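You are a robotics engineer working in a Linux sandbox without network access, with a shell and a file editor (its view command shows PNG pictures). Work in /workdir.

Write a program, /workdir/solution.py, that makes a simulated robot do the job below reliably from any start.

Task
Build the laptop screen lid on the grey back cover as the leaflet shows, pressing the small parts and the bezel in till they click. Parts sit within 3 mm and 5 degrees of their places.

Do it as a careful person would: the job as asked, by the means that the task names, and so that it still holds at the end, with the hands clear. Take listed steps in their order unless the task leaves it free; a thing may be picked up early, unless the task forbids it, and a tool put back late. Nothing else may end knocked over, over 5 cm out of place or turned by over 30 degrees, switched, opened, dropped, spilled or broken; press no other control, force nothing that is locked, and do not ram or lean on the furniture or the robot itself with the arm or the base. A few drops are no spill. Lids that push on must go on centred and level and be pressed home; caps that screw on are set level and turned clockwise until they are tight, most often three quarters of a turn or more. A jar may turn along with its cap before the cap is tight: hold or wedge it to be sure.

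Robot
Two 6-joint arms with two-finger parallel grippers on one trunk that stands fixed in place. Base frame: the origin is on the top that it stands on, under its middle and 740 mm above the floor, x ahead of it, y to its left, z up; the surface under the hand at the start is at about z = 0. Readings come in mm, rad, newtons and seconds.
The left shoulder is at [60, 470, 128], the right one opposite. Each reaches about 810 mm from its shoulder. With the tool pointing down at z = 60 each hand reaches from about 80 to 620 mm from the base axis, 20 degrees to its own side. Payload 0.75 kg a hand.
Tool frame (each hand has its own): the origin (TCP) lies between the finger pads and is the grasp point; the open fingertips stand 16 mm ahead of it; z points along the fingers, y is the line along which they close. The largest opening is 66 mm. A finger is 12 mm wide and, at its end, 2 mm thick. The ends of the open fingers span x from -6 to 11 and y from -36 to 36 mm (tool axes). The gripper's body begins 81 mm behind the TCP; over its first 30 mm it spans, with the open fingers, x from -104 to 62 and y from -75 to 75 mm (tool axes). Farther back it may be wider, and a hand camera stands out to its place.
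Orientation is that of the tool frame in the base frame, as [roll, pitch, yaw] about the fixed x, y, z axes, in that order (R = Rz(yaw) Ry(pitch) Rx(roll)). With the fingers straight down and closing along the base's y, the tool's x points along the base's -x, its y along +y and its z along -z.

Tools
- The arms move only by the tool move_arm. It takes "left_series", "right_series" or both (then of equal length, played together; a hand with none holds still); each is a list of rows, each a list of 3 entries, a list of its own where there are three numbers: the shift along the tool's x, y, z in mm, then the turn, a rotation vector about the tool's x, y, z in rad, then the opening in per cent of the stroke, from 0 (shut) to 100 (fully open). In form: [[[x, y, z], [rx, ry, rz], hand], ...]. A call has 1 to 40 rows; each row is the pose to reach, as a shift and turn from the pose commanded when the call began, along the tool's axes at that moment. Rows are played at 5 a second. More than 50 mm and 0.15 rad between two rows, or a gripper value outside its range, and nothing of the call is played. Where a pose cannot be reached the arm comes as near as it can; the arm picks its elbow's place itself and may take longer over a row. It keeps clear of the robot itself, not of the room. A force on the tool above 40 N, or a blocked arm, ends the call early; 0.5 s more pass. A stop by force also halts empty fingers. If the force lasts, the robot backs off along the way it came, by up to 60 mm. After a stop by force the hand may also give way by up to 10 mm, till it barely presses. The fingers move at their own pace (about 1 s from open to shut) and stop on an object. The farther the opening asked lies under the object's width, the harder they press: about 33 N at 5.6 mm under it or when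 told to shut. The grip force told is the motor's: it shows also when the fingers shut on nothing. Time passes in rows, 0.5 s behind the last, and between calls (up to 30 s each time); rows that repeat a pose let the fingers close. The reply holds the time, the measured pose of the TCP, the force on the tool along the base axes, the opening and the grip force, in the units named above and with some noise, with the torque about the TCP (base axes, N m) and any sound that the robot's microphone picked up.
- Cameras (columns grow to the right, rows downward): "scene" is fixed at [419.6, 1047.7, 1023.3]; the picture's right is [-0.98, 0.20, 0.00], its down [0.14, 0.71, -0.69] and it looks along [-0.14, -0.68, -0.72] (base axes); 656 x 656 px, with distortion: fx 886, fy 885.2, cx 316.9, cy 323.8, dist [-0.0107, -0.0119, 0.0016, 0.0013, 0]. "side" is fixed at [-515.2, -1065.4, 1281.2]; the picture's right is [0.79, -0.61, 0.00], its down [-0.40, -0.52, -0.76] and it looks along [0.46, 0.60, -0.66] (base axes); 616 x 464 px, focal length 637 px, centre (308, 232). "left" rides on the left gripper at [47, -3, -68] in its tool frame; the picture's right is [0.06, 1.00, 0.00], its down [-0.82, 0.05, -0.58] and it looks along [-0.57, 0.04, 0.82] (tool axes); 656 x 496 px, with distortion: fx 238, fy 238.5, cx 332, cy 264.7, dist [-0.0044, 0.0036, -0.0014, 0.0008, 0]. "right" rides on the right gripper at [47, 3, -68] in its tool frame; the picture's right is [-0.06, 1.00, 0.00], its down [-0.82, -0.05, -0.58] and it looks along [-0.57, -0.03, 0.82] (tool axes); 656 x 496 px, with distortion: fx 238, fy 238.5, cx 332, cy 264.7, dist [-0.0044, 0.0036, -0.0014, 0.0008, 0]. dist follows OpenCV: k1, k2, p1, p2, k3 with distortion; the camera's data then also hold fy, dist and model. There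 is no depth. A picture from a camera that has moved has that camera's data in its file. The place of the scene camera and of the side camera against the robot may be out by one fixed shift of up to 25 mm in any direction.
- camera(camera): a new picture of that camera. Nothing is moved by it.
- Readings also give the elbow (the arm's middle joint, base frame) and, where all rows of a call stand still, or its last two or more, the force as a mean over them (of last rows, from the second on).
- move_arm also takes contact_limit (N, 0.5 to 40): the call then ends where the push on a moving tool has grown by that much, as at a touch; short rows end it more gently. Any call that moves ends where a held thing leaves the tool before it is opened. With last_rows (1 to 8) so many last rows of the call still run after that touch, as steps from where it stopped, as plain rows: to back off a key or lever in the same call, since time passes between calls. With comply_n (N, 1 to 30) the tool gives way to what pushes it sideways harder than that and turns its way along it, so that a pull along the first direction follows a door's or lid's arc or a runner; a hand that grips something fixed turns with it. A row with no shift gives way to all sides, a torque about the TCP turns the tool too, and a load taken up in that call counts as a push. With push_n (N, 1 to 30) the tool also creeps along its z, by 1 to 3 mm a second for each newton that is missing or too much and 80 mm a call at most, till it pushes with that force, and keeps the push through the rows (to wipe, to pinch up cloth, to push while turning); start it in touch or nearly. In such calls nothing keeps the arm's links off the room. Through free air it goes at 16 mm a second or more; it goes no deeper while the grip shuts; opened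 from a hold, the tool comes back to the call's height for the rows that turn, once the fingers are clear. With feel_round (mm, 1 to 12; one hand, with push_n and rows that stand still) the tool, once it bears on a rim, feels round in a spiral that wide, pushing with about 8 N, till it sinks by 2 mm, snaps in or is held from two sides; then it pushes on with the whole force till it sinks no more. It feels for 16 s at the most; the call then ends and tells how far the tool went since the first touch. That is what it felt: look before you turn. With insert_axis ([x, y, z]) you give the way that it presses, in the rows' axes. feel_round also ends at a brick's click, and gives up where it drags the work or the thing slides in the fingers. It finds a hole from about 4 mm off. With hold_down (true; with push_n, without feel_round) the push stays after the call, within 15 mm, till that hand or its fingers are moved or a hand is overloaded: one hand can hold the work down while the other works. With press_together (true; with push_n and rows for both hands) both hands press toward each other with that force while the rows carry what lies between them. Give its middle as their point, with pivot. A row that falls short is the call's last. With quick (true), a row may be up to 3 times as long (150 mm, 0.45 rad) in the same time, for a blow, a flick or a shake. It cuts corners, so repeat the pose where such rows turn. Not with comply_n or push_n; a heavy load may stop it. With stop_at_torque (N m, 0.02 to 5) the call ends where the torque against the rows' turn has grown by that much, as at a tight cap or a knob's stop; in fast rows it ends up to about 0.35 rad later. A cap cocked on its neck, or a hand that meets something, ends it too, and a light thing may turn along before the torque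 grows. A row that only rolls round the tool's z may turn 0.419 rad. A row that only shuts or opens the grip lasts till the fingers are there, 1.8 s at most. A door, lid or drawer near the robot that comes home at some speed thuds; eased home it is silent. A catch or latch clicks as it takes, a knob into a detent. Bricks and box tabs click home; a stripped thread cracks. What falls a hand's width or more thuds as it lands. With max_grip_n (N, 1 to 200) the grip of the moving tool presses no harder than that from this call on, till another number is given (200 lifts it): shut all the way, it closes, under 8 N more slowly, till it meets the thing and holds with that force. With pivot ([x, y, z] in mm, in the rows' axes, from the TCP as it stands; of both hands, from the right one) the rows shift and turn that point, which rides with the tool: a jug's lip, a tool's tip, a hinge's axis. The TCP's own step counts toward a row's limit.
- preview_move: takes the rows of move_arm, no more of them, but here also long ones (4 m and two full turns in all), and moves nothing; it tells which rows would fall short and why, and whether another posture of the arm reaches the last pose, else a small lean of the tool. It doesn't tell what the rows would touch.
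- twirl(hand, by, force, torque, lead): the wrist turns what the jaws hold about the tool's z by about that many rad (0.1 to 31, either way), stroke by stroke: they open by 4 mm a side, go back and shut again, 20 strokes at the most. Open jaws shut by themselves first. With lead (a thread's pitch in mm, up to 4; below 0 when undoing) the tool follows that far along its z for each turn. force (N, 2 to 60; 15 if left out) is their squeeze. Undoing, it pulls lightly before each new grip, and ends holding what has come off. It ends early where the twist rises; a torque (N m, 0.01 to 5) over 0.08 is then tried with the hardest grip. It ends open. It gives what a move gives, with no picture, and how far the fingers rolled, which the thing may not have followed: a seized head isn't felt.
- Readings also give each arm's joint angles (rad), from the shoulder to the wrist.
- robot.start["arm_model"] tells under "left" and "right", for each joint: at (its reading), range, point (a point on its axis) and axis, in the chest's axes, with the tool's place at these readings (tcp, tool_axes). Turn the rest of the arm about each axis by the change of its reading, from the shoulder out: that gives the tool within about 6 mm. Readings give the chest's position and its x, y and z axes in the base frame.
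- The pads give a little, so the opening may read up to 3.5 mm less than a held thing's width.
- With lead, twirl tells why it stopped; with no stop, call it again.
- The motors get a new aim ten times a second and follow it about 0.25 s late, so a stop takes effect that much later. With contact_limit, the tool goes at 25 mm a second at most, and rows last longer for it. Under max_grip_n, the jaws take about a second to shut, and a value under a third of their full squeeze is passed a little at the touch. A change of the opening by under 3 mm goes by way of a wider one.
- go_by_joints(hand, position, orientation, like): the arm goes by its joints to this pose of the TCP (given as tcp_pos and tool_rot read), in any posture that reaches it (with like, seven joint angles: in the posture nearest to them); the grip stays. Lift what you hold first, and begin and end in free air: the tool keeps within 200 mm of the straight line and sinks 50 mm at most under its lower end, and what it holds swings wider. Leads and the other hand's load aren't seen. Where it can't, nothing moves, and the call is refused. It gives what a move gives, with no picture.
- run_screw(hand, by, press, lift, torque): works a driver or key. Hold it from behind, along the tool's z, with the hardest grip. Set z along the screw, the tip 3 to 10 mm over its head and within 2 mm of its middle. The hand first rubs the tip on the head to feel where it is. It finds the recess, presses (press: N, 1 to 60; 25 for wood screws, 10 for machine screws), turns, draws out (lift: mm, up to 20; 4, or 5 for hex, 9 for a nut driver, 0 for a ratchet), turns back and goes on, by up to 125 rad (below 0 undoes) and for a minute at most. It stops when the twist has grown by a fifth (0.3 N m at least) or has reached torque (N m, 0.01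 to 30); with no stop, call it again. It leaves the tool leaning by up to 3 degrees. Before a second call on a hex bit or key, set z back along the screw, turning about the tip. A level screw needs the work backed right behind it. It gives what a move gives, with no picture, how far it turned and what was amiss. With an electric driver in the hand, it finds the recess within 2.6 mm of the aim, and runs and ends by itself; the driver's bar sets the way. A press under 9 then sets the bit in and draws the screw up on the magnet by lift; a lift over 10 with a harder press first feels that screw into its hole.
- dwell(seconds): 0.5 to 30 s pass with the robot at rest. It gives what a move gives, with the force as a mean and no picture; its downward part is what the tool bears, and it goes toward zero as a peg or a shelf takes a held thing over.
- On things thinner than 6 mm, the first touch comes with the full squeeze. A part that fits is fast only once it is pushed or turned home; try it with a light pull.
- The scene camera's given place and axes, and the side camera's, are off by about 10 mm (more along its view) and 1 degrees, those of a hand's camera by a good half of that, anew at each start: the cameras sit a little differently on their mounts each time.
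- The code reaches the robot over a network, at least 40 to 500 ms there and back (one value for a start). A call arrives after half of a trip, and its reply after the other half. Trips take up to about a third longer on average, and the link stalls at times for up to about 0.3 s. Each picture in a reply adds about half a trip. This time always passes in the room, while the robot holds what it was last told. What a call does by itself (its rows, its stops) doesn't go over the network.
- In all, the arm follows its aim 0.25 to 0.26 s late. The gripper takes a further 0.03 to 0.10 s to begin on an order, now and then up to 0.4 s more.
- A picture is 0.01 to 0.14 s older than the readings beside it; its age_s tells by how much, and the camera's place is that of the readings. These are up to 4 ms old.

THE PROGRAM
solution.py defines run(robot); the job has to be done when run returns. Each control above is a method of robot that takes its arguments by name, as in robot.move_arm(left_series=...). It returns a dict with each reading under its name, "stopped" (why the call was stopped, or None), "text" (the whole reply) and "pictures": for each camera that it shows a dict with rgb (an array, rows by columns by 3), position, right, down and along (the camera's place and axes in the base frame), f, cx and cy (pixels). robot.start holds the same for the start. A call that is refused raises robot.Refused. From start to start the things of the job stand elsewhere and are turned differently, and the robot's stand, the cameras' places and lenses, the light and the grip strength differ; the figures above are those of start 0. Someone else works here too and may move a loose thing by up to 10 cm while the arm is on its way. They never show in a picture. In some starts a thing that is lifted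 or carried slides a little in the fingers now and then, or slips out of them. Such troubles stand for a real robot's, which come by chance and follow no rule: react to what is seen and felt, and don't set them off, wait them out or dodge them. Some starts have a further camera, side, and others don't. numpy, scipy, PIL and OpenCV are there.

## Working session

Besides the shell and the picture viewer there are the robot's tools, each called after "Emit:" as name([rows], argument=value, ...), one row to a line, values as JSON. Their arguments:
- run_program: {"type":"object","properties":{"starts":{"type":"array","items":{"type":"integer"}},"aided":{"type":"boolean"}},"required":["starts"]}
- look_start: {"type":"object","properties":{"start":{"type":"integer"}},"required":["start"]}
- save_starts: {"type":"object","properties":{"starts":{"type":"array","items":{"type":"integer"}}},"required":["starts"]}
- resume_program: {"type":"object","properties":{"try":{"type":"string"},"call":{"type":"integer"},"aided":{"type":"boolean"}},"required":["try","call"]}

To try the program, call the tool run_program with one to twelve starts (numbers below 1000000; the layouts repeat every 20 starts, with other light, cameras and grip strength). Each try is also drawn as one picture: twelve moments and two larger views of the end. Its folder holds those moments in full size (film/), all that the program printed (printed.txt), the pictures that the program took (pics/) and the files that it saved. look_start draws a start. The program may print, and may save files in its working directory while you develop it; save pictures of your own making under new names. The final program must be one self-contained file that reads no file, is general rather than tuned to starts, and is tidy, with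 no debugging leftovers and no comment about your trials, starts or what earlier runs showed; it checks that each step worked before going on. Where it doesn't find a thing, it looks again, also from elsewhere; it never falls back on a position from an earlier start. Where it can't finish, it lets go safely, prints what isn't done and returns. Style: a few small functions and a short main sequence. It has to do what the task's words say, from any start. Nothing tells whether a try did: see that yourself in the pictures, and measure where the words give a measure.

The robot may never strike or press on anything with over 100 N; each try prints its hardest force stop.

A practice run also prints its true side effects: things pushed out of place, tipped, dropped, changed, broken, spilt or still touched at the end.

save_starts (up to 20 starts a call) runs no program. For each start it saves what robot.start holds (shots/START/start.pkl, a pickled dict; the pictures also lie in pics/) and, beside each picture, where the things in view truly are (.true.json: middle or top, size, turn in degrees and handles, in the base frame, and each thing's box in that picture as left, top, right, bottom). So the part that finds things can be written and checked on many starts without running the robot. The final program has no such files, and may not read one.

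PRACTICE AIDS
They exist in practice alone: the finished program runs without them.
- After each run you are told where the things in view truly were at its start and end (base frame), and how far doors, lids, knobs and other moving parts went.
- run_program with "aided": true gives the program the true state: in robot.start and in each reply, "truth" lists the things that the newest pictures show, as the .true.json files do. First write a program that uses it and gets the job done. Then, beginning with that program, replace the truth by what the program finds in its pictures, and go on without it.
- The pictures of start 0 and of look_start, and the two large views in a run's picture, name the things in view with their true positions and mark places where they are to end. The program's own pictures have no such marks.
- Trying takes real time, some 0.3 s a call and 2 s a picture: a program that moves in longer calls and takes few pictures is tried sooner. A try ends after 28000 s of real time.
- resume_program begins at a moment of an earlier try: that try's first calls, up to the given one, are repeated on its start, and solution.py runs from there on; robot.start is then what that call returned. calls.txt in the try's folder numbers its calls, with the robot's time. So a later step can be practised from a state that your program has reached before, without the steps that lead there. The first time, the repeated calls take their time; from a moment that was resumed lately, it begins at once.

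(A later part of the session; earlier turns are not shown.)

Emit:
run_program(starts=[0,1,2,4,5,7,9,10,11,12], aided=true)

```text
start 0: the program ran to its end; ended at 239 s after 102 calls; force stops 0; side effects: none; picture: runs/016_start0/film.png
truly, at the start (base frame, mm): new display panel middle [352.0, 73.0, 25.0], turned 7.0 degrees; left lid hinge middle [387.0, 324.0, 5.0], turned -4.0 degrees; hinge cap middle [130.0, 186.0, 4.0], turned -77.0 degrees; copper aerial middle [143.0, 117.0, 3.0], turned 63.0 degrees; white wire clip middle [258.0, -132.0, 3.0], turned -44.0 degrees; right lid hinge middle [518.0, -50.0, 5.0], turned 0.0 degrees; hinge cap middle [353.0, -167.0, 4.0], turned -88.0 degrees; copper aerial middle [169.0, -87.0, 3.0], turned -110.0 degrees; white wire clip middle [227.0, 137.0, 3.0], turned 168.0 degrees; green webcam board middle [363.0, 474.0, 3.0], turned 136.0 degrees; pink microphone middle [162.0, -187.0, 3.0], turned -168.0 degrees; gold lid catch middle [212.0, -172.0, 3.0], turned 37.0 degrees; new black bezel middle [375.0, -306.0, 17.0], turned 1.0 degrees; red bumper middle [141.0, 331.0, 4.0], turned -64.0 degrees; red bumper middle [489.0, -171.0, 4.0], turned -65.0 degrees; grey back cover middle [363.0, 50.0, 11.0], turned -90.0 degrees
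truly, at the end (base frame, mm): new display panel middle [379.0, 637.0, 11.0], turned 0.0 degrees; left lid hinge middle [309.0, 166.0, 14.0], turned -90.0 degrees; hinge cap middle [130.0, 186.0, 4.0], turned -77.0 degrees; copper aerial middle [143.0, 117.0, 3.0], turned 63.0 degrees; white wire clip middle [258.0, -132.0, 3.0], turned -44.0 degrees; right lid hinge middle [518.0, -50.0, 5.0], turned 0.0 degrees; hinge cap middle [353.0, -167.0, 4.0], turned -88.0 degrees; copper aerial middle [169.0, -87.0, 3.0], turned -110.0 degrees; white wire clip middle [227.0, 137.0, 3.0], turned 168.0 degrees; green webcam board middle [363.0, 474.0, 3.0], turned 136.0 degrees; gold lid catch middle [212.0, -172.0, 3.0], turned 37.0 degrees; new black bezel middle [375.0, -306.0, 17.0], turned 1.0 degrees; red bumper middle [141.0, 331.0, 4.0], turned -64.0 degrees; red bumper middle [489.0, -171.0, 4.0], turned -65.0 degrees; grey back cover middle [363.0, 50.0, 11.0], turned -90.0 degrees; screen lid leaflet middle [649.0, 50.0, 133.0], turned -90.0 degrees
Traceback (most recent call last):
  File "solution.py", line 1717, in run
    say('=====', kind); checkpoint(bench)
                        ~~~~~~~~~~^^^^^^^
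  File "solution.py", line 1795, in checkpoint
    pickle.dump(dict(call=DBG.calls, t=DBG.t, cover=true_cover(), nest=bench.nest.pose, loose=th(bench.loose), built=th(bench.built), scenery=th(bench.scenery),
    ~~~~~~~~~~~^^^^^^^^^^^^^^^^^^^^^^^^^^^^^^^^^^^^^^^^^^^^^^^^^^^^^^^^^^^^^^^^^^^^^^^^^^^^^^^^^^^^^^^^^^^^^^^^^^^^^^^^^^^^^^^^^^^^^^^^^^^^^^^^^^^^^^^^^^^^^^^^^
_pickle.PicklingError: Can't pickle <class '<run_path>.Move'>: import of module '<run_path>' failed

not fitted: right hinge, aerial, aerial, microphone, webcam, catch, clip, clip, panel, bezel, cap, cap, bumper, bumper

start 1: the program ran to its end; ended at 246 s after 103 calls; force stops 0; side effects: none; picture: runs/016_start1/film.png
truly, at the start (base frame, mm): new display panel middle [312.0, 199.0, 26.0], turned 104.0 degrees; left lid hinge middle [518.0, 51.0, 5.0], turned -180.0 degrees; hinge cap middle [90.0, 27.0, 4.0], turned -48.0 degrees; copper aerial middle [182.0, -108.0, 3.0], turned -94.0 degrees; white wire clip middle [201.0, -33.0, 3.0], turned 65.0 degrees; right lid hinge middle [396.0, -496.0, 5.0], turned -178.0 degrees; hinge cap middle [109.0, -193.0, 4.0], turned 139.0 degrees; copper aerial middle [524.0, -282.0, 3.0], turned -80.0 degrees; white wire clip middle [142.0, 61.0, 3.0], turned -39.0 degrees; green webcam board middle [486.0, 215.0, 3.0], turned 42.0 degrees; pink microphone middle [150.0, -342.0, 3.0], turned 122.0 degrees; gold lid catch middle [195.0, -198.0, 3.0], turned -16.0 degrees; new black bezel middle [378.0, -415.0, 17.0], turned 0.0 degrees; red bumper middle [392.0, 425.0, 4.0], turned 2.0 degrees; red bumper middle [424.0, -386.0, 4.0], turned 148.0 degrees; grey back cover middle [363.0, -50.0, 11.0], turned -90.0 degrees
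truly, at the end (base frame, mm): new display panel middle [373.0, 547.0, 11.0], turned 180.0 degrees; left lid hinge middle [308.0, 66.0, 14.0], turned -89.0 degrees; hinge cap middle [90.0, 27.0, 4.0], turned -48.0 degrees; copper aerial middle [182.0, -108.0, 3.0], turned -94.0 degrees; white wire clip middle [201.0, -33.0, 3.0], turned 65.0 degrees; right lid hinge middle [396.0, -496.0, 5.0], turned -178.0 degrees; hinge cap middle [109.0, -193.0, 4.0], turned 139.0 degrees; copper aerial middle [524.0, -282.0, 3.0], turned -80.0 degrees; white wire clip middle [142.0, 61.0, 3.0], turned -39.0 degrees; green webcam board middle [486.0, 215.0, 3.0], turned 42.0 degrees; pink microphone middle [150.0, -342.0, 3.0], turned 122.0 degrees; gold lid catch middle [195.0, -198.0, 3.0], turned -16.0 degrees; new black bezel middle [378.0, -415.0, 17.0], turned 0.0 degrees; red bumper middle [392.0, 425.0, 4.0], turned 2.0 degrees; red bumper middle [424.0, -386.0, 4.0], turned 148.0 degrees; grey back cover middle [363.0, -50.0, 11.0], turned -90.0 degrees
Traceback (most recent call last):
  File "solution.py", line 1717, in run
    say('=====', kind); checkpoint(bench)
                        ~~~~~~~~~~^^^^^^^
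  File "solution.py", line 1795, in checkpoint
    pickle.dump(dict(call=DBG.calls, t=DBG.t, cover=true_cover(), nest=bench.nest.pose, loose=th(bench.loose), built=th(bench.built), scenery=th(bench.scenery),
    ~~~~~~~~~~~^^^^^^^^^^^^^^^^^^^^^^^^^^^^^^^^^^^^^^^^^^^^^^^^^^^^^^^^^^^^^^^^^^^^^^^^^^^^^^^^^^^^^^^^^^^^^^^^^^^^^^^^^^^^^^^^^^^^^^^^^^^^^^^^^^^^^^^^^^^^^^^^^
_pickle.PicklingError: Can't pickle <class '<run_path>.Move'>: import of module '<run_path>' failed

not fitted: right hinge, aerial, aerial, microphone, webcam, catch, clip, clip, panel, bezel, cap, cap, bumper, bumper

start 2: the program ran to its end; ended at 207 s after 83 calls; force stops 0; side effects: none; picture: runs/016_start2/film.png
truly, at the start (base frame, mm): new display panel middle [264.0, 301.0, 23.0], turned 108.0 degrees; left lid hinge middle [517.0, 90.0, 5.0], turned 180.0 degrees; hinge cap middle [197.0, -195.0, 4.0], turned 159.0 degrees; copper aerial middle [373.0, 145.0, 3.0], turned -170.0 degrees; white wire clip middle [146.0, 67.0, 3.0], turned -79.0 degrees; right lid hinge middle [518.0, -150.0, 5.0], turned 0.0 degrees; hinge cap middle [398.0, -287.0, 4.0], turned 15.0 degrees; copper aerial middle [327.0, -278.0, 3.0], turned 7.0 degrees; white wire clip middle [116.0, -206.0, 3.0], turned 63.0 degrees; green webcam board middle [83.0, -13.0, 3.0], turned 32.0 degrees; pink microphone middle [61.0, -120.0, 3.0], turned -20.0 degrees; gold lid catch middle [233.0, -242.0, 3.0], turned 40.0 degrees; new black bezel middle [376.0, -417.0, 17.0], turned 1.0 degrees; red bumper middle [222.0, -95.0, 4.0], turned 87.0 degrees; red bumper middle [393.0, -445.0, 4.0], turned -54.0 degrees; grey back cover middle [363.0, -50.0, 11.0], turned -90.0 degrees
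truly, at the end (base frame, mm): new display panel middle [264.0, 301.0, 23.0], turned 108.0 degrees; left lid hinge middle [308.0, 67.0, 14.0], turned -90.0 degrees; hinge cap middle [197.0, -195.0, 4.0], turned 159.0 degrees; copper aerial middle [373.0, 145.0, 3.0], turned -170.0 degrees; white wire clip middle [146.0, 67.0, 3.0], turned -79.0 degrees; right lid hinge middle [518.0, -150.0, 5.0], turned 0.0 degrees; hinge cap middle [398.0, -287.0, 4.0], turned 15.0 degrees; copper aerial middle [327.0, -278.0, 3.0], turned 7.0 degrees; white wire clip middle [116.0, -206.0, 3.0], turned 63.0 degrees; green webcam board middle [83.0, -13.0, 3.0], turned 32.0 degrees; pink microphone middle [61.0, -120.0, 3.0], turned -20.0 degrees; gold lid catch middle [233.0, -242.0, 3.0], turned 40.0 degrees; new black bezel middle [376.0, -417.0, 17.0], turned 1.0 degrees; red bumper middle [222.0, -95.0, 4.0], turned 87.0 degrees; red bumper middle [393.0, -445.0, 4.0], turned -54.0 degrees; grey back cover middle [363.0, -49.0, 11.0], turned -90.0 degrees
Traceback (most recent call last):
  File "solution.py", line 1717, in run
    say('=====', kind); checkpoint(bench)
                        ~~~~~~~~~~^^^^^^^
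  File "solution.py", line 1795, in checkpoint
    pickle.dump(dict(call=DBG.calls, t=DBG.t, cover=true_cover(), nest=bench.nest.pose, loose=th(bench.loose), built=th(bench.built), scenery=th(bench.scenery),
    ~~~~~~~~~~~^^^^^^^^^^^^^^^^^^^^^^^^^^^^^^^^^^^^^^^^^^^^^^^^^^^^^^^^^^^^^^^^^^^^^^^^^^^^^^^^^^^^^^^^^^^^^^^^^^^^^^^^^^^^^^^^^^^^^^^^^^^^^^^^^^^^^^^^^^^^^^^^^
_pickle.PicklingError: Can't pickle <class '<run_path>.Move'>: import of module '<run_path>' failed

not fitted: right hinge, aerial, aerial, microphone, webcam, catch, clip, clip, panel, bezel, cap, cap, bumper, bumper

start 4: the program ran to its end; ended at 238 s after 102 calls; force stops 0; side effects: none; picture: runs/016_start4/film.png
truly, at the start (base frame, mm): new display panel middle [290.0, 145.0, 25.0], turned -21.0 degrees; left lid hinge middle [468.0, 101.0, 5.0], turned -180.0 degrees; hinge cap middle [164.0, -45.0, 4.0], turned 70.0 degrees; copper aerial middle [390.0, 225.0, 3.0], turned -54.0 degrees; white wire clip middle [109.0, -111.0, 3.0], turned 18.0 degrees; right lid hinge middle [468.0, -100.0, 5.0], turned 0.0 degrees; hinge cap middle [103.0, 58.0, 4.0], turned -81.0 degrees; copper aerial middle [238.0, -237.0, 3.0], turned 16.0 degrees; white wire clip middle [462.0, -329.0, 3.0], turned -81.0 degrees; green webcam board middle [89.0, 198.0, 3.0], turned -107.0 degrees; pink microphone middle [156.0, -237.0, 3.0], turned -96.0 degrees; gold lid catch middle [361.0, -345.0, 3.0], turned 25.0 degrees; new black bezel middle [328.0, -365.0, 17.0], turned 0.0 degrees; red bumper middle [487.0, 235.0, 4.0], turned 23.0 degrees; red bumper middle [320.0, -247.0, 4.0], turned 121.0 degrees; grey back cover middle [313.0, 0.0, 11.0], turned -90.0 degrees
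truly, at the end (base frame, mm): new display panel middle [302.0, 531.0, 11.0], turned -60.0 degrees; left lid hinge middle [259.0, 116.0, 14.0], turned -90.0 degrees; hinge cap middle [164.0, -45.0, 4.0], turned 70.0 degrees; copper aerial middle [390.0, 225.0, 3.0], turned -54.0 degrees; white wire clip middle [109.0, -111.0, 3.0], turned 18.0 degrees; right lid hinge middle [468.0, -100.0, 5.0], turned 0.0 degrees; hinge cap middle [103.0, 58.0, 4.0], turned -81.0 degrees; copper aerial middle [238.0, -237.0, 3.0], turned 16.0 degrees; white wire clip middle [462.0, -329.0, 3.0], turned -81.0 degrees; green webcam board middle [89.0, 198.0, 3.0], turned -107.0 degrees; pink microphone middle [156.0, -237.0, 3.0], turned -96.0 degrees; gold lid catch middle [361.0, -345.0, 3.0], turned 25.0 degrees; new black bezel middle [328.0, -365.0, 17.0], turned 0.0 degrees; red bumper middle [487.0, 235.0, 4.0], turned 23.0 degrees; red bumper middle [320.0, -247.0, 4.0], turned 121.0 degrees; grey back cover middle [313.0, 0.0, 11.0], turned -90.0 degrees
Traceback (most recent call last):
  File "solution.py", line 1717, in run
    say('=====', kind); checkpoint(bench)
                        ~~~~~~~~~~^^^^^^^
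  File "solution.py", line 1795, in checkpoint
    pickle.dump(dict(call=DBG.calls, t=DBG.t, cover=true_cover(), nest=bench.nest.pose, loose=th(bench.loose), built=th(bench.built), scenery=th(bench.scenery),
    ~~~~~~~~~~~^^^^^^^^^^^^^^^^^^^^^^^^^^^^^^^^^^^^^^^^^^^^^^^^^^^^^^^^^^^^^^^^^^^^^^^^^^^^^^^^^^^^^^^^^^^^^^^^^^^^^^^^^^^^^^^^^^^^^^^^^^^^^^^^^^^^^^^^^^^^^^^^^
_pickle.PicklingError: Can't pickle <class '<run_path>.Move'>: import of module '<run_path>' failed

not fitted: right hinge, aerial, aerial, microphone, webcam, catch, clip, clip, panel, bezel, cap, cap, bumper, bumper

start 5: the program ran to its end; ended at 212 s after 85 calls; force stops 0; side effects: none; picture: runs/016_start5/film.png
truly, at the start (base frame, mm): new display panel middle [360.0, 388.0, 22.0], turned 171.0 degrees; left lid hinge middle [468.0, 51.0, 5.0], turned -180.0 degrees; hinge cap middle [134.0, 17.0, 4.0], turned 146.0 degrees; copper aerial middle [192.0, 222.0, 3.0], turned -72.0 degrees; white wire clip middle [170.0, -171.0, 3.0], turned 33.0 degrees; right lid hinge middle [523.0, -368.0, 5.0], turned -97.0 degrees; hinge cap middle [233.0, -249.0, 4.0], turned 41.0 degrees; copper aerial middle [182.0, -270.0, 3.0], turned 77.0 degrees; white wire clip middle [351.0, -264.0, 3.0], turned 142.0 degrees; green webcam board middle [263.0, 179.0, 3.0], turned -43.0 degrees; pink microphone middle [335.0, -365.0, 3.0], turned -87.0 degrees; gold lid catch middle [460.0, -194.0, 3.0], turned 77.0 degrees; new black bezel middle [328.0, -415.0, 17.0], turned 0.0 degrees; red bumper middle [86.0, -17.0, 4.0], turned -33.0 degrees; red bumper middle [419.0, -274.0, 4.0], turned 73.0 degrees; grey back cover middle [313.0, -50.0, 11.0], turned -90.0 degrees
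truly, at the end (base frame, mm): new display panel middle [360.0, 388.0, 22.0], turned 171.0 degrees; left lid hinge middle [258.0, 66.0, 14.0], turned -90.0 degrees; hinge cap middle [134.0, 17.0, 4.0], turned 146.0 degrees; copper aerial middle [192.0, 222.0, 3.0], turned -72.0 degrees; white wire clip middle [170.0, -171.0, 3.0], turned 33.0 degrees; right lid hinge middle [523.0, -368.0, 5.0], turned -97.0 degrees; hinge cap middle [233.0, -249.0, 4.0], turned 41.0 degrees; copper aerial middle [182.0, -270.0, 3.0], turned 77.0 degrees; white wire clip middle [351.0, -264.0, 3.0], turned 142.0 degrees; green webcam board middle [263.0, 179.0, 3.0], turned -43.0 degrees; pink microphone middle [335.0, -365.0, 3.0], turned -87.0 degrees; gold lid catch middle [460.0, -194.0, 3.0], turned 77.0 degrees; new black bezel middle [328.0, -415.0, 17.0], turned 0.0 degrees; red bumper middle [86.0, -17.0, 4.0], turned -33.0 degrees; red bumper middle [419.0, -274.0, 4.0], turned 73.0 degrees; grey back cover middle [313.0, -49.0, 11.0], turned -90.0 degrees
Traceback (most recent call last):
  File "solution.py", line 1717, in run
    say('=====', kind); checkpoint(bench)
                        ~~~~~~~~~~^^^^^^^
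  File "solution.py", line 1795, in checkpoint
    pickle.dump(dict(call=DBG.calls, t=DBG.t, cover=true_cover(), nest=bench.nest.pose, loose=th(bench.loose), built=th(bench.built), scenery=th(bench.scenery),
    ~~~~~~~~~~~^^^^^^^^^^^^^^^^^^^^^^^^^^^^^^^^^^^^^^^^^^^^^^^^^^^^^^^^^^^^^^^^^^^^^^^^^^^^^^^^^^^^^^^^^^^^^^^^^^^^^^^^^^^^^^^^^^^^^^^^^^^^^^^^^^^^^^^^^^^^^^^^^
_pickle.PicklingError: Can't pickle <class '<run_path>.Move'>: import of module '<run_path>' failed

not fitted: right hinge, aerial, aerial, microphone, webcam, catch, clip, clip, panel, bezel, cap, cap, bumper, bumper

start 7: the program ran to its end; ended at 263 s after 115 calls; force stops 0; side effects: none; picture: runs/016_start7/film.png
truly, at the start (base frame, mm): new display panel middle [319.0, -16.0, 25.0], turned -19.0 degrees; left lid hinge middle [518.0, 51.0, 5.0], turned -180.0 degrees; hinge cap middle [432.0, 149.0, 4.0], turned 154.0 degrees; copper aerial middle [382.0, 161.0, 3.0], turned 157.0 degrees; white wire clip middle [544.0, 233.0, 3.0], turned 124.0 degrees; right lid hinge middle [518.0, -150.0, 5.0], turned 0.0 degrees; hinge cap middle [251.0, -279.0, 4.0], turned -150.0 degrees; copper aerial middle [340.0, -255.0, 3.0], turned -74.0 degrees; white wire clip middle [332.0, -356.0, 3.0], turned 18.0 degrees; green webcam board middle [239.0, 148.0, 3.0], turned -14.0 degrees; pink microphone middle [334.0, -471.0, 3.0], turned 24.0 degrees; gold lid catch middle [407.0, -279.0, 3.0], turned -148.0 degrees; new black bezel middle [378.0, -415.0, 17.0], turned 0.0 degrees; red bumper middle [390.0, -400.0, 4.0], turned -38.0 degrees; grey back cover middle [363.0, -50.0, 11.0], turned -90.0 degrees; screen lid leaflet middle [649.0, -50.0, 133.0], turned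 -90.0 degrees
truly, at the end (base frame, mm): new display panel middle [341.0, 497.0, 11.0], turned -60.0 degrees; left lid hinge middle [308.0, 67.0, 14.0], turned -90.0 degrees; hinge cap middle [432.0, 149.0, 4.0], turned 154.0 degrees; copper aerial middle [382.0, 161.0, 3.0], turned 157.0 degrees; white wire clip middle [544.0, 233.0, 3.0], turned 124.0 degrees; right lid hinge middle [518.0, -150.0, 5.0], turned 0.0 degrees; hinge cap middle [251.0, -279.0, 4.0], turned -150.0 degrees; copper aerial middle [340.0, -255.0, 3.0], turned -74.0 degrees; white wire clip middle [332.0, -356.0, 3.0], turned 18.0 degrees; green webcam board middle [239.0, 148.0, 3.0], turned -14.0 degrees; pink microphone middle [334.0, -471.0, 3.0], turned 24.0 degrees; gold lid catch middle [407.0, -279.0, 3.0], turned -148.0 degrees; new black bezel middle [378.0, -415.0, 17.0], turned 0.0 degrees; red bumper middle [194.0, -39.0, 4.0], turned -49.0 degrees; red bumper middle [390.0, -400.0, 4.0], turned -38.0 degrees; grey back cover middle [363.0, -49.0, 11.0], turned -90.0 degrees
Traceback (most recent call last):
  File "solution.py", line 1717, in run
    say('=====', kind); checkpoint(bench)
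                        ~~~~~~~~~~^^^^^^^
  File "solution.py", line 1795, in checkpoint
    pickle.dump(dict(call=DBG.calls, t=DBG.t, cover=true_cover(), nest=bench.nest.pose, loose=th(bench.loose), built=th(bench.built), scenery=th(bench.scenery),
    ~~~~~~~~~~~^^^^^^^^^^^^^^^^^^^^^^^^^^^^^^^^^^^^^^^^^^^^^^^^^^^^^^^^^^^^^^^^^^^^^^^^^^^^^^^^^^^^^^^^^^^^^^^^^^^^^^^^^^^^^^^^^^^^^^^^^^^^^^^^^^^^^^^^^^^^^^^^^
_pickle.PicklingError: Can't pickle <class '<run_path>.Move'>: import of module '<run_path>' failed

not fitted: right hinge, aerial, aerial, microphone, webcam, catch, clip, clip, panel, bezel, cap, cap, bumper, bumper

start 9: the program ran to its end; ended at 225 s after 85 calls; force stops 0; side effects: none; picture: runs/016_start9/film.png
truly, at the start (base frame, mm): new display panel middle [235.0, 320.0, 21.0], turned -5.0 degrees; left lid hinge middle [518.0, 100.0, 5.0], turned -180.0 degrees; hinge cap middle [188.0, -125.0, 4.0], turned -58.0 degrees; copper aerial middle [491.0, 257.0, 3.0], turned -73.0 degrees; white wire clip middle [408.0, 277.0, 3.0], turned 135.0 degrees; right lid hinge middle [281.0, -189.0, 5.0], turned -90.0 degrees; hinge cap middle [204.0, 31.0, 4.0], turned 168.0 degrees; copper aerial middle [518.0, -322.0, 3.0], turned 67.0 degrees; white wire clip middle [515.0, -236.0, 3.0], turned 88.0 degrees; green webcam board middle [192.0, 136.0, 3.0], turned 17.0 degrees; pink microphone middle [155.0, -169.0, 3.0], turned 89.0 degrees; gold lid catch middle [423.0, -192.0, 3.0], turned -79.0 degrees; new black bezel middle [342.0, -389.0, 14.0], turned 1.0 degrees; red bumper middle [200.0, -56.0, 4.0], turned 165.0 degrees; grey back cover middle [363.0, 0.0, 11.0], turned -90.0 degrees; screen lid leaflet middle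 [649.0, 0.0, 133.0], turned -90.0 degrees
truly, at the end (base frame, mm): new display panel middle [235.0, 320.0, 21.0], turned -5.0 degrees; left lid hinge middle [309.0, 116.0, 14.0], turned -90.0 degrees; hinge cap middle [188.0, -125.0, 4.0], turned -58.0 degrees; copper aerial middle [491.0, 257.0, 3.0], turned -73.0 degrees; right lid hinge middle [281.0, -189.0, 5.0], turned -90.0 degrees; hinge cap middle [204.0, 31.0, 4.0], turned 168.0 degrees; copper aerial middle [518.0, -322.0, 3.0], turned 67.0 degrees; white wire clip middle [515.0, -236.0, 3.0], turned 88.0 degrees; green webcam board middle [192.0, 136.0, 3.0], turned 17.0 degrees; pink microphone middle [155.0, -169.0, 3.0], turned 89.0 degrees; gold lid catch middle [423.0, -192.0, 3.0], turned -79.0 degrees; new black bezel middle [342.0, -389.0, 14.0], turned 1.0 degrees; red bumper middle [200.0, -56.0, 4.0], turned 165.0 degrees; grey back cover middle [363.0, 0.0, 11.0], turned -90.0 degrees; screen lid leaflet middle [649.0, 0.0, 133.0], turned -90.0 degrees
Traceback (most recent call last):
  File "solution.py", line 1717, in run
    say('=====', kind); checkpoint(bench)
                        ~~~~~~~~~~^^^^^^^
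  File "solution.py", line 1795, in checkpoint
    pickle.dump(dict(call=DBG.calls, t=DBG.t, cover=true_cover(), nest=bench.nest.pose, loose=th(bench.loose), built=th(bench.built), scenery=th(bench.scenery),
    ~~~~~~~~~~~^^^^^^^^^^^^^^^^^^^^^^^^^^^^^^^^^^^^^^^^^^^^^^^^^^^^^^^^^^^^^^^^^^^^^^^^^^^^^^^^^^^^^^^^^^^^^^^^^^^^^^^^^^^^^^^^^^^^^^^^^^^^^^^^^^^^^^^^^^^^^^^^^
_pickle.PicklingError: Can't pickle <class '<run_path>.Move'>: import of module '<run_path>' failed

not fitted: right hinge, aerial, aerial, microphone, webcam, catch, clip, clip, panel, bezel, cap, cap, bumper, bumper

start 10: the program ran to its end; ended at 255 s after 103 calls; force stops 0; side effects: none; picture: runs/016_start10/film.png
truly, at the start (base frame, mm): new display panel middle [321.0, 162.0, 26.0], turned 127.0 degrees; left lid hinge middle [518.0, 151.0, 5.0], turned -180.0 degrees; hinge cap middle [169.0, 69.0, 4.0], turned 61.0 degrees; copper aerial middle [156.0, 181.0, 3.0], turned 165.0 degrees; white wire clip middle [528.0, 368.0, 3.0], turned 163.0 degrees; right lid hinge middle [518.0, -50.0, 5.0], turned 0.0 degrees; hinge cap middle [146.0, 7.0, 4.0], turned -10.0 degrees; copper aerial middle [416.0, -272.0, 3.0], turned 137.0 degrees; white wire clip middle [211.0, 88.0, 3.0], turned -135.0 degrees; green webcam board middle [188.0, 282.0, 3.0], turned 178.0 degrees; pink microphone middle [296.0, -145.0, 3.0], turned -104.0 degrees; gold lid catch middle [206.0, -129.0, 3.0], turned -169.0 degrees; new black bezel middle [378.0, -315.0, 17.0], turned 0.0 degrees; red bumper middle [83.0, 91.0, 4.0], turned -104.0 degrees; red bumper middle [180.0, -98.0, 4.0], turned -66.0 degrees; grey back cover middle [363.0, 50.0, 11.0], turned -90.0 degrees
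truly, at the end (base frame, mm): new display panel middle [374.0, 650.0, 11.0], turned 180.0 degrees; left lid hinge middle [308.0, 166.0, 14.0], turned -90.0 degrees; hinge cap middle [169.0, 69.0, 4.0], turned 61.0 degrees; copper aerial middle [156.0, 181.0, 3.0], turned 165.0 degrees; right lid hinge middle [518.0, -50.0, 5.0], turned 0.0 degrees; hinge cap middle [146.0, 7.0, 4.0], turned -10.0 degrees; copper aerial middle [416.0, -272.0, 3.0], turned 137.0 degrees; white wire clip middle [211.0, 88.0, 3.0], turned -135.0 degrees; green webcam board middle [188.0, 282.0, 3.0], turned 178.0 degrees; pink microphone middle [296.0, -145.0, 3.0], turned -104.0 degrees; gold lid catch middle [206.0, -129.0, 3.0], turned -169.0 degrees; new black bezel middle [378.0, -315.0, 17.0], turned 0.0 degrees; red bumper middle [83.0, 91.0, 4.0], turned -104.0 degrees; red bumper middle [180.0, -98.0, 4.0], turned -66.0 degrees; grey back cover middle [363.0, 51.0, 11.0], turned -90.0 degrees; screen lid leaflet middle [649.0, 50.0, 133.0], turned -90.0 degrees
Traceback (most recent call last):
  File "solution.py", line 1717, in run
    say('=====', kind); checkpoint(bench)
                        ~~~~~~~~~~^^^^^^^
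  File "solution.py", line 1795, in checkpoint
    pickle.dump(dict(call=DBG.calls, t=DBG.t, cover=true_cover(), nest=bench.nest.pose, loose=th(bench.loose), built=th(bench.built), scenery=th(bench.scenery),
    ~~~~~~~~~~~^^^^^^^^^^^^^^^^^^^^^^^^^^^^^^^^^^^^^^^^^^^^^^^^^^^^^^^^^^^^^^^^^^^^^^^^^^^^^^^^^^^^^^^^^^^^^^^^^^^^^^^^^^^^^^^^^^^^^^^^^^^^^^^^^^^^^^^^^^^^^^^^^
_pickle.PicklingError: Can't pickle <class '<run_path>.Move'>: import of module '<run_path>' failed

not fitted: right hinge, aerial, aerial, microphone, webcam, catch, clip, clip, panel, bezel, cap, cap, bumper, bumper

start 11: the program ran to its end; ended at 272 s after 110 calls; force stops 0; side effects: none; picture: runs/016_start11/film.png
truly, at the start (base frame, mm): new display panel middle [330.0, 192.0, 26.0], turned -43.0 degrees; left lid hinge middle [468.0, 150.0, 5.0], turned -180.0 degrees; hinge cap middle [93.0, 39.0, 4.0], turned -150.0 degrees; copper aerial middle [315.0, 337.0, 3.0], turned -50.0 degrees; right lid hinge middle [468.0, -50.0, 5.0], turned 0.0 degrees; hinge cap middle [303.0, -155.0, 4.0], turned -122.0 degrees; copper aerial middle [441.0, -215.0, 3.0], turned -119.0 degrees; white wire clip middle [264.0, -179.0, 3.0], turned -46.0 degrees; green webcam board middle [80.0, 182.0, 3.0], turned -20.0 degrees; pink microphone middle [412.0, -158.0, 3.0], turned 12.0 degrees; gold lid catch middle [117.0, -213.0, 3.0], turned -79.0 degrees; new black bezel middle [328.0, -315.0, 17.0], turned 0.0 degrees; red bumper middle [147.0, -50.0, 4.0], turned 107.0 degrees; red bumper middle [202.0, -194.0, 4.0], turned 80.0 degrees; grey back cover middle [313.0, 50.0, 11.0], turned -90.0 degrees; screen lid leaflet middle [601.0, 33.0, 133.0], turned -90.0 degrees
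truly, at the end (base frame, mm): new display panel middle [304.0, 595.0, 11.0], turned -60.0 degrees; left lid hinge middle [259.0, 166.0, 14.0], turned -90.0 degrees; hinge cap middle [93.0, 39.0, 4.0], turned -150.0 degrees; copper aerial middle [315.0, 337.0, 3.0], turned -50.0 degrees; white wire clip middle [334.0, 264.0, 3.0], turned 174.0 degrees; right lid hinge middle [468.0, -50.0, 5.0], turned 0.0 degrees; hinge cap middle [303.0, -155.0, 4.0], turned -122.0 degrees; copper aerial middle [441.0, -215.0, 3.0], turned -119.0 degrees; white wire clip middle [264.0, -179.0, 3.0], turned -46.0 degrees; green webcam board middle [80.0, 182.0, 3.0], turned -20.0 degrees; pink microphone middle [412.0, -158.0, 3.0], turned 12.0 degrees; gold lid catch middle [117.0, -213.0, 3.0], turned -79.0 degrees; new black bezel middle [328.0, -315.0, 17.0], turned 0.0 degrees; red bumper middle [147.0, -50.0, 4.0], turned 107.0 degrees; red bumper middle [202.0, -194.0, 4.0], turned 80.0 degrees; grey back cover middle [313.0, 50.0, 11.0], turned -90.0 degrees
Traceback (most recent call last):
  File "solution.py", line 1717, in run
    say('=====', kind); checkpoint(bench)
                        ~~~~~~~~~~^^^^^^^
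  File "solution.py", line 1795, in checkpoint
    pickle.dump(dict(call=DBG.calls, t=DBG.t, cover=true_cover(), nest=bench.nest.pose, loose=th(bench.loose), built=th(bench.built), scenery=th(bench.scenery),
    ~~~~~~~~~~~^^^^^^^^^^^^^^^^^^^^^^^^^^^^^^^^^^^^^^^^^^^^^^^^^^^^^^^^^^^^^^^^^^^^^^^^^^^^^^^^^^^^^^^^^^^^^^^^^^^^^^^^^^^^^^^^^^^^^^^^^^^^^^^^^^^^^^^^^^^^^^^^^
_pickle.PicklingError: Can't pickle <class '<run_path>.Move'>: import of module '<run_path>' failed

not fitted: right hinge, aerial, aerial, microphone, webcam, catch, clip, clip, panel, bezel, cap, cap, bumper, bumper

start 12: the program ran to its end; ended at 212 s after 89 calls; force stops 0; side effects: none; picture: runs/016_start12/film.png
truly, at the start (base frame, mm): new display panel middle [321.0, 421.0, 24.0], turned 140.0 degrees; left lid hinge middle [141.0, 69.0, 5.0], turned -152.0 degrees; hinge cap middle [393.0, 225.0, 4.0], turned -178.0 degrees; copper aerial middle [295.0, 210.0, 3.0], turned 111.0 degrees; white wire clip middle [389.0, 327.0, 3.0], turned -139.0 degrees; right lid hinge middle [518.0, -100.0, 5.0], turned 0.0 degrees; hinge cap middle [404.0, -288.0, 4.0], turned 80.0 degrees; copper aerial middle [147.0, -87.0, 3.0], turned -112.0 degrees; white wire clip middle [193.0, -69.0, 3.0], turned -25.0 degrees; green webcam board middle [533.0, 273.0, 3.0], turned -100.0 degrees; pink microphone middle [355.0, -296.0, 3.0], turned -18.0 degrees; gold lid catch middle [315.0, -231.0, 3.0], turned 161.0 degrees; new black bezel middle [378.0, -365.0, 17.0], turned 0.0 degrees; red bumper middle [245.0, 178.0, 4.0], turned -149.0 degrees; red bumper middle [346.0, -219.0, 4.0], turned 40.0 degrees; grey back cover middle [363.0, 0.0, 11.0], turned -90.0 degrees
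truly, at the end (base frame, mm): new display panel middle [321.0, 421.0, 24.0], turned 140.0 degrees; left lid hinge middle [308.0, 116.0, 14.0], turned -90.0 degrees; hinge cap middle [393.0, 225.0, 4.0], turned -178.0 degrees; copper aerial middle [295.0, 210.0, 3.0], turned 111.0 degrees; white wire clip middle [389.0, 327.0, 3.0], turned -139.0 degrees; right lid hinge middle [518.0, -100.0, 5.0], turned 0.0 degrees; hinge cap middle [404.0, -288.0, 4.0], turned 80.0 degrees; copper aerial middle [147.0, -87.0, 3.0], turned -112.0 degrees; white wire clip middle [193.0, -69.0, 3.0], turned -25.0 degrees; green webcam board middle [533.0, 273.0, 3.0], turned -100.0 degrees; pink microphone middle [355.0, -296.0, 3.0], turned -18.0 degrees; gold lid catch middle [315.0, -231.0, 3.0], turned 161.0 degrees; new black bezel middle [378.0, -365.0, 17.0], turned 0.0 degrees; red bumper middle [245.0, 178.0, 4.0], turned -149.0 degrees; red bumper middle [346.0, -219.0, 4.0], turned 40.0 degrees; grey back cover middle [363.0, 1.0, 11.0], turned -90.0 degrees
Traceback (most recent call last):
  File "solution.py", line 1717, in run
    say('=====', kind); checkpoint(bench)
                        ~~~~~~~~~~^^^^^^^
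  File "solution.py", line 1795, in checkpoint
    pickle.dump(dict(call=DBG.calls, t=DBG.t, cover=true_cover(), nest=bench.nest.pose, loose=th(bench.loose), built=th(bench.built), scenery=th(bench.scenery),
    ~~~~~~~~~~~^^^^^^^^^^^^^^^^^^^^^^^^^^^^^^^^^^^^^^^^^^^^^^^^^^^^^^^^^^^^^^^^^^^^^^^^^^^^^^^^^^^^^^^^^^^^^^^^^^^^^^^^^^^^^^^^^^^^^^^^^^^^^^^^^^^^^^^^^^^^^^^^^
_pickle.PicklingError: Can't pickle <class '<run_path>.Move'>: import of module '<run_path>' failed

not fitted: right hinge, aerial, aerial, microphone, webcam, catch, clip, clip, panel, bezel, cap, cap, bumper, bumper
```

```bash
cd /workdir && cat dev/debug.py && cat dev/build.sh && wc -l src/*.py
```

```text
# ================================================================ development only
import pickle, time, traceback, os, sys, builtins
np.set_printoptions(suppress=True, precision=1, linewidth=200)
DBG = type('D', (), dict(out=None, calls=0, t=0., pic=0, truth={}, n=0, t0=time.time(), log=[]))
def say(*a):
    if DBG.out is None: DBG.out = open('out.txt', 'w')
    builtins.print(f'[{DBG.calls} {DBG.t:.0f}s]', *a, file=DBG.out, flush=True)
def print(*a):
    builtins.print(*a); say('PRINT', *a)
def show(d): return np.array2string(np.r_[d[:3], np.degrees(d[3:])], precision=1)
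def showp(T): return show(np.r_[T[:3, 3], Rotation.from_matrix(T[:3, :3]).as_euler('xyz')])
class Logged:
    def __init__(s, r):
        s.r = r; s.start = r.start; s.Refused = r.Refused; s.note(r.start)
    def note(s, o):
        if o.get('truth'):
            for n in {t['name'] for t in o['truth']}:
                new = [t for t in o['truth'] if t['name'] == n]
                DBG.truth[n] = new + [t for t in DBG.truth.get(n, []) if all(norm(np.subtract(t['centre'], u['centre'])) > 3 for u in new)]
            DBG.last = o['truth']
    def __getattr__(s, name):
        def call(**kw):
            o = getattr(s.r, name)(**kw); DBG.calls += 1; DBG.t = o.get('t', DBG.t); s.note(o)
            if name == 'camera': DBG.pic = DBG.calls; o['pictures'][kw['camera']]['n'] = DBG.calls
            extra = [l for l in o['text'].split('\n') if l and not l.startswith(('t:', 'left_', 'right_', 'chest ', 'left joints allow', 'right joints allow', 'stops so far'))]
            if extra and name != 'camera': say('  TEXT', ' | '.join(extra)[:400])
            return o
        return call
_view_init = View.__init__
def _vi(self, picture, camera): _view_init(self, picture, camera); self.n = picture.get('n', 0)
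View.__init__ = _vi
def keep(label, view, bodies, **more):
    names = {id(s): k for k, s in SHAPES.items()}
    with open('fits.pkl', 'ab') as f:
        pickle.dump(dict(label=label, n=view.n, camera=view.camera.copy(), free=cv2.imencode('.png', view.free)[1], bodies=[(names.get(id(s)), T) for s, T in bodies], **more), f)
TRUE = {'aerial': 'copper aerial', 'microphone': 'pink microphone', 'webcam': 'green webcam board', 'catch': 'gold lid catch', 'clip': 'white wire clip', 'cap': 'hinge cap', 'bumper': 'red bumper',
        'left hinge': 'left lid hinge', 'right hinge': 'right lid hinge', 'panel': 'new display panel', 'bezel': 'new black bezel', 'cover': 'grey back cover'}
def tpose(kind, t):
    T = flat(*t['centre'][:2], t['foot_top_z'][0], rad(t['yaw'] + 90))
    return T @ pose((-35, -4 if 'left' in kind else 4, 0)) if 'hinge' in kind else T
def true_cover():
    if not hasattr(DBG, 'cover') and TRUE['cover'] in DBG.truth: DBG.cover = flat(*DBG.truth[TRUE['cover']][0]['centre'][:2], 0)
    return getattr(DBG, 'cover', None)
def rel(T): return inv(DBG.bench.nest.pose) @ T if DBG.bench.nest else T
def note_measure(thing, view, fit, before):
    if fit.support > 0:
        say(' see', thing.kind, view.n, f'{fit.score:.2f}/{fit.support:.0f}', show(difference(fit.motion @ before, before)), showp(rel(thing.pose))); keep(thing.kind, view, [(thing.shape, fit.motion @ before)])
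def note_fix(bench, arm, view, fit, tips):
    if fit.support > 0:
        say(' fix', arm.side, view.n, f'{fit.score:.2f}/{fit.support:.0f}', show(difference(inv(fit.motion) @ tips, tips)))
        keep('fix', view, [(t.shape, fit.motion @ t.pose) for t in [bench.nest] + bench.built], joints=arm.joints, side=arm.side, others=[(t.kind, t.pose) for t in bench.loose])
def note_truth(bench, thing):
    if true_cover() is None: return
    L = [(inv(true_cover()) @ tpose(thing.kind, t), t) for t in DBG.last if t['name'] == TRUE[thing.kind]]
    if L:
        T, t = min(L, key=lambda e: norm((e[0] - rel(thing.pose))[:3, 3]))
        say(' TRUE', thing.kind, showp(T), 'tilt', t['tilt'], t['foot_top_z'], 'est-true', (rel(thing.pose) - T)[:3, 3], 'cover', [np.subtract(u['centre'][:2], DBG.cover[:2, 3]) for u in DBG.last if u['name'] == TRUE['cover']])
def note_loose(bench, views):
    def err(t):
        if true_cover() is None or t.kind not in TRUE: return ''
        return '~%.0f' % min([norm((inv(true_cover()) @ tpose(t.kind, u) - rel(t.pose))[:2, 3]) for u in DBG.truth.get(TRUE[t.kind], [])], default=-1)
    say('loose', [v.n for v in views][:3], '; '.join(f'{t.kind} {rel(t.pose)[0, 3]:.0f},{rel(t.pose)[1, 3]:.0f} {t.clarity:.1f}{err(t)}' for t in sorted(bench.loose, key=lambda t: t.kind)))
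    for v in views: keep('loose', v, [tuple(t) for t in bench.loose + bench.scenery])
def checkpoint(bench):
    th = lambda L: [(t.kind, t.pose, t.spread, t.clarity) for t in L]
    with open('check.pkl', 'ab') as f:
        pickle.dump(dict(call=DBG.calls, t=DBG.t, cover=true_cover(), nest=bench.nest.pose, loose=th(bench.loose), built=th(bench.built), scenery=th(bench.scenery),
                         rest={k: v for k, v in vars(bench).items() if k not in ('arms', 'nest', 'hold', 'loose', 'built', 'scenery', 'failed')},
                         arms=[dict({k: v for k, v in vars(a).items() if k in ('local', 'bias', 'opening', 'commanded', 'mount', 'tool', 'joints', 'width')}, errors=a.calibration.errors, samples=a.calibration.samples) for a in bench.arms]), f)
CHECK = None
def restore(bench):
    if CHECK is None or bench.arms[0].robot.start['t'] < 1: return False
    import base64, zlib
    c = min(pickle.loads(zlib.decompress(base64.b64decode(CHECK))), key=lambda c: abs(c['t'] - bench.arms[0].robot.start['t'])); say('restored', c['call'], c['t'], bench.arms[0].robot.start['t'])
    DBG.calls = c['call']
    if c['cover'] is not None: DBG.cover = c['cover']
    bench.nest = Thing('nest', c['nest'])
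    for k in ('loose', 'built', 'scenery'): setattr(bench, k, [Thing(*t) for t in c[k]])
    bench.sounds.clear(); bench.sounds.update(c['rest'].pop('sounds')); vars(bench).update(c['rest'])
    for a, d in zip(bench.arms, c['arms']):
        say('pose now - then', show(difference(a.tool, d['tool'])))
        a.calibration.errors, a.calibration.samples = d.pop('errors'), d.pop('samples'); [d.pop(k) for k in ('tool', 'joints')]; vars(a).update(d)
    return True
def finish(bench):
    pickle.dump(DBG.log, open('settle.pkl', 'wb'))
    say('END', dict(bench.sounds), 'real', round(time.time() - DBG.t0), 'cpu', round(time.process_time()))
#!/bin/bash
# build.sh            -> final solution.py (debug lines '#> ' stripped)
# build.sh dev [more] -> debug lines on, dev/debug.py and more files appended
cd /workdir; python3 - "$@" <<'PY'
import sys,glob,re
dev=sys.argv[1:2]==['dev']
parts=[open(f).read().strip('\n') for f in sorted(glob.glob('src/*.py'))+(['dev/debug.py']+sys.argv[2:])*dev]
s='\n\n\n'.join(parts)+'\n'
s=s.replace('#> ','') if dev else re.sub(r'(?m)^ *#> .*\n','',s)
compile(s,'solution.py','exec');open('solution.py','w').write(s);print(s.count('\n'),'lines')
PY
   15 src/00_head.py
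   70 src/10_geometry.py
   45 src/25_view.py
  205 src/30_fit.py
   93 src/35_things.py
  105 src/40_kinematics.py
   49 src/42_room.py
  189 src/45_arm.py
  153 src/50_search.py
  158 src/60_bench.py
  113 src/65_survey.py
   95 src/70_plan.py
  242 src/80_handling.py
  168 src/90_job.py
 1700 total
```

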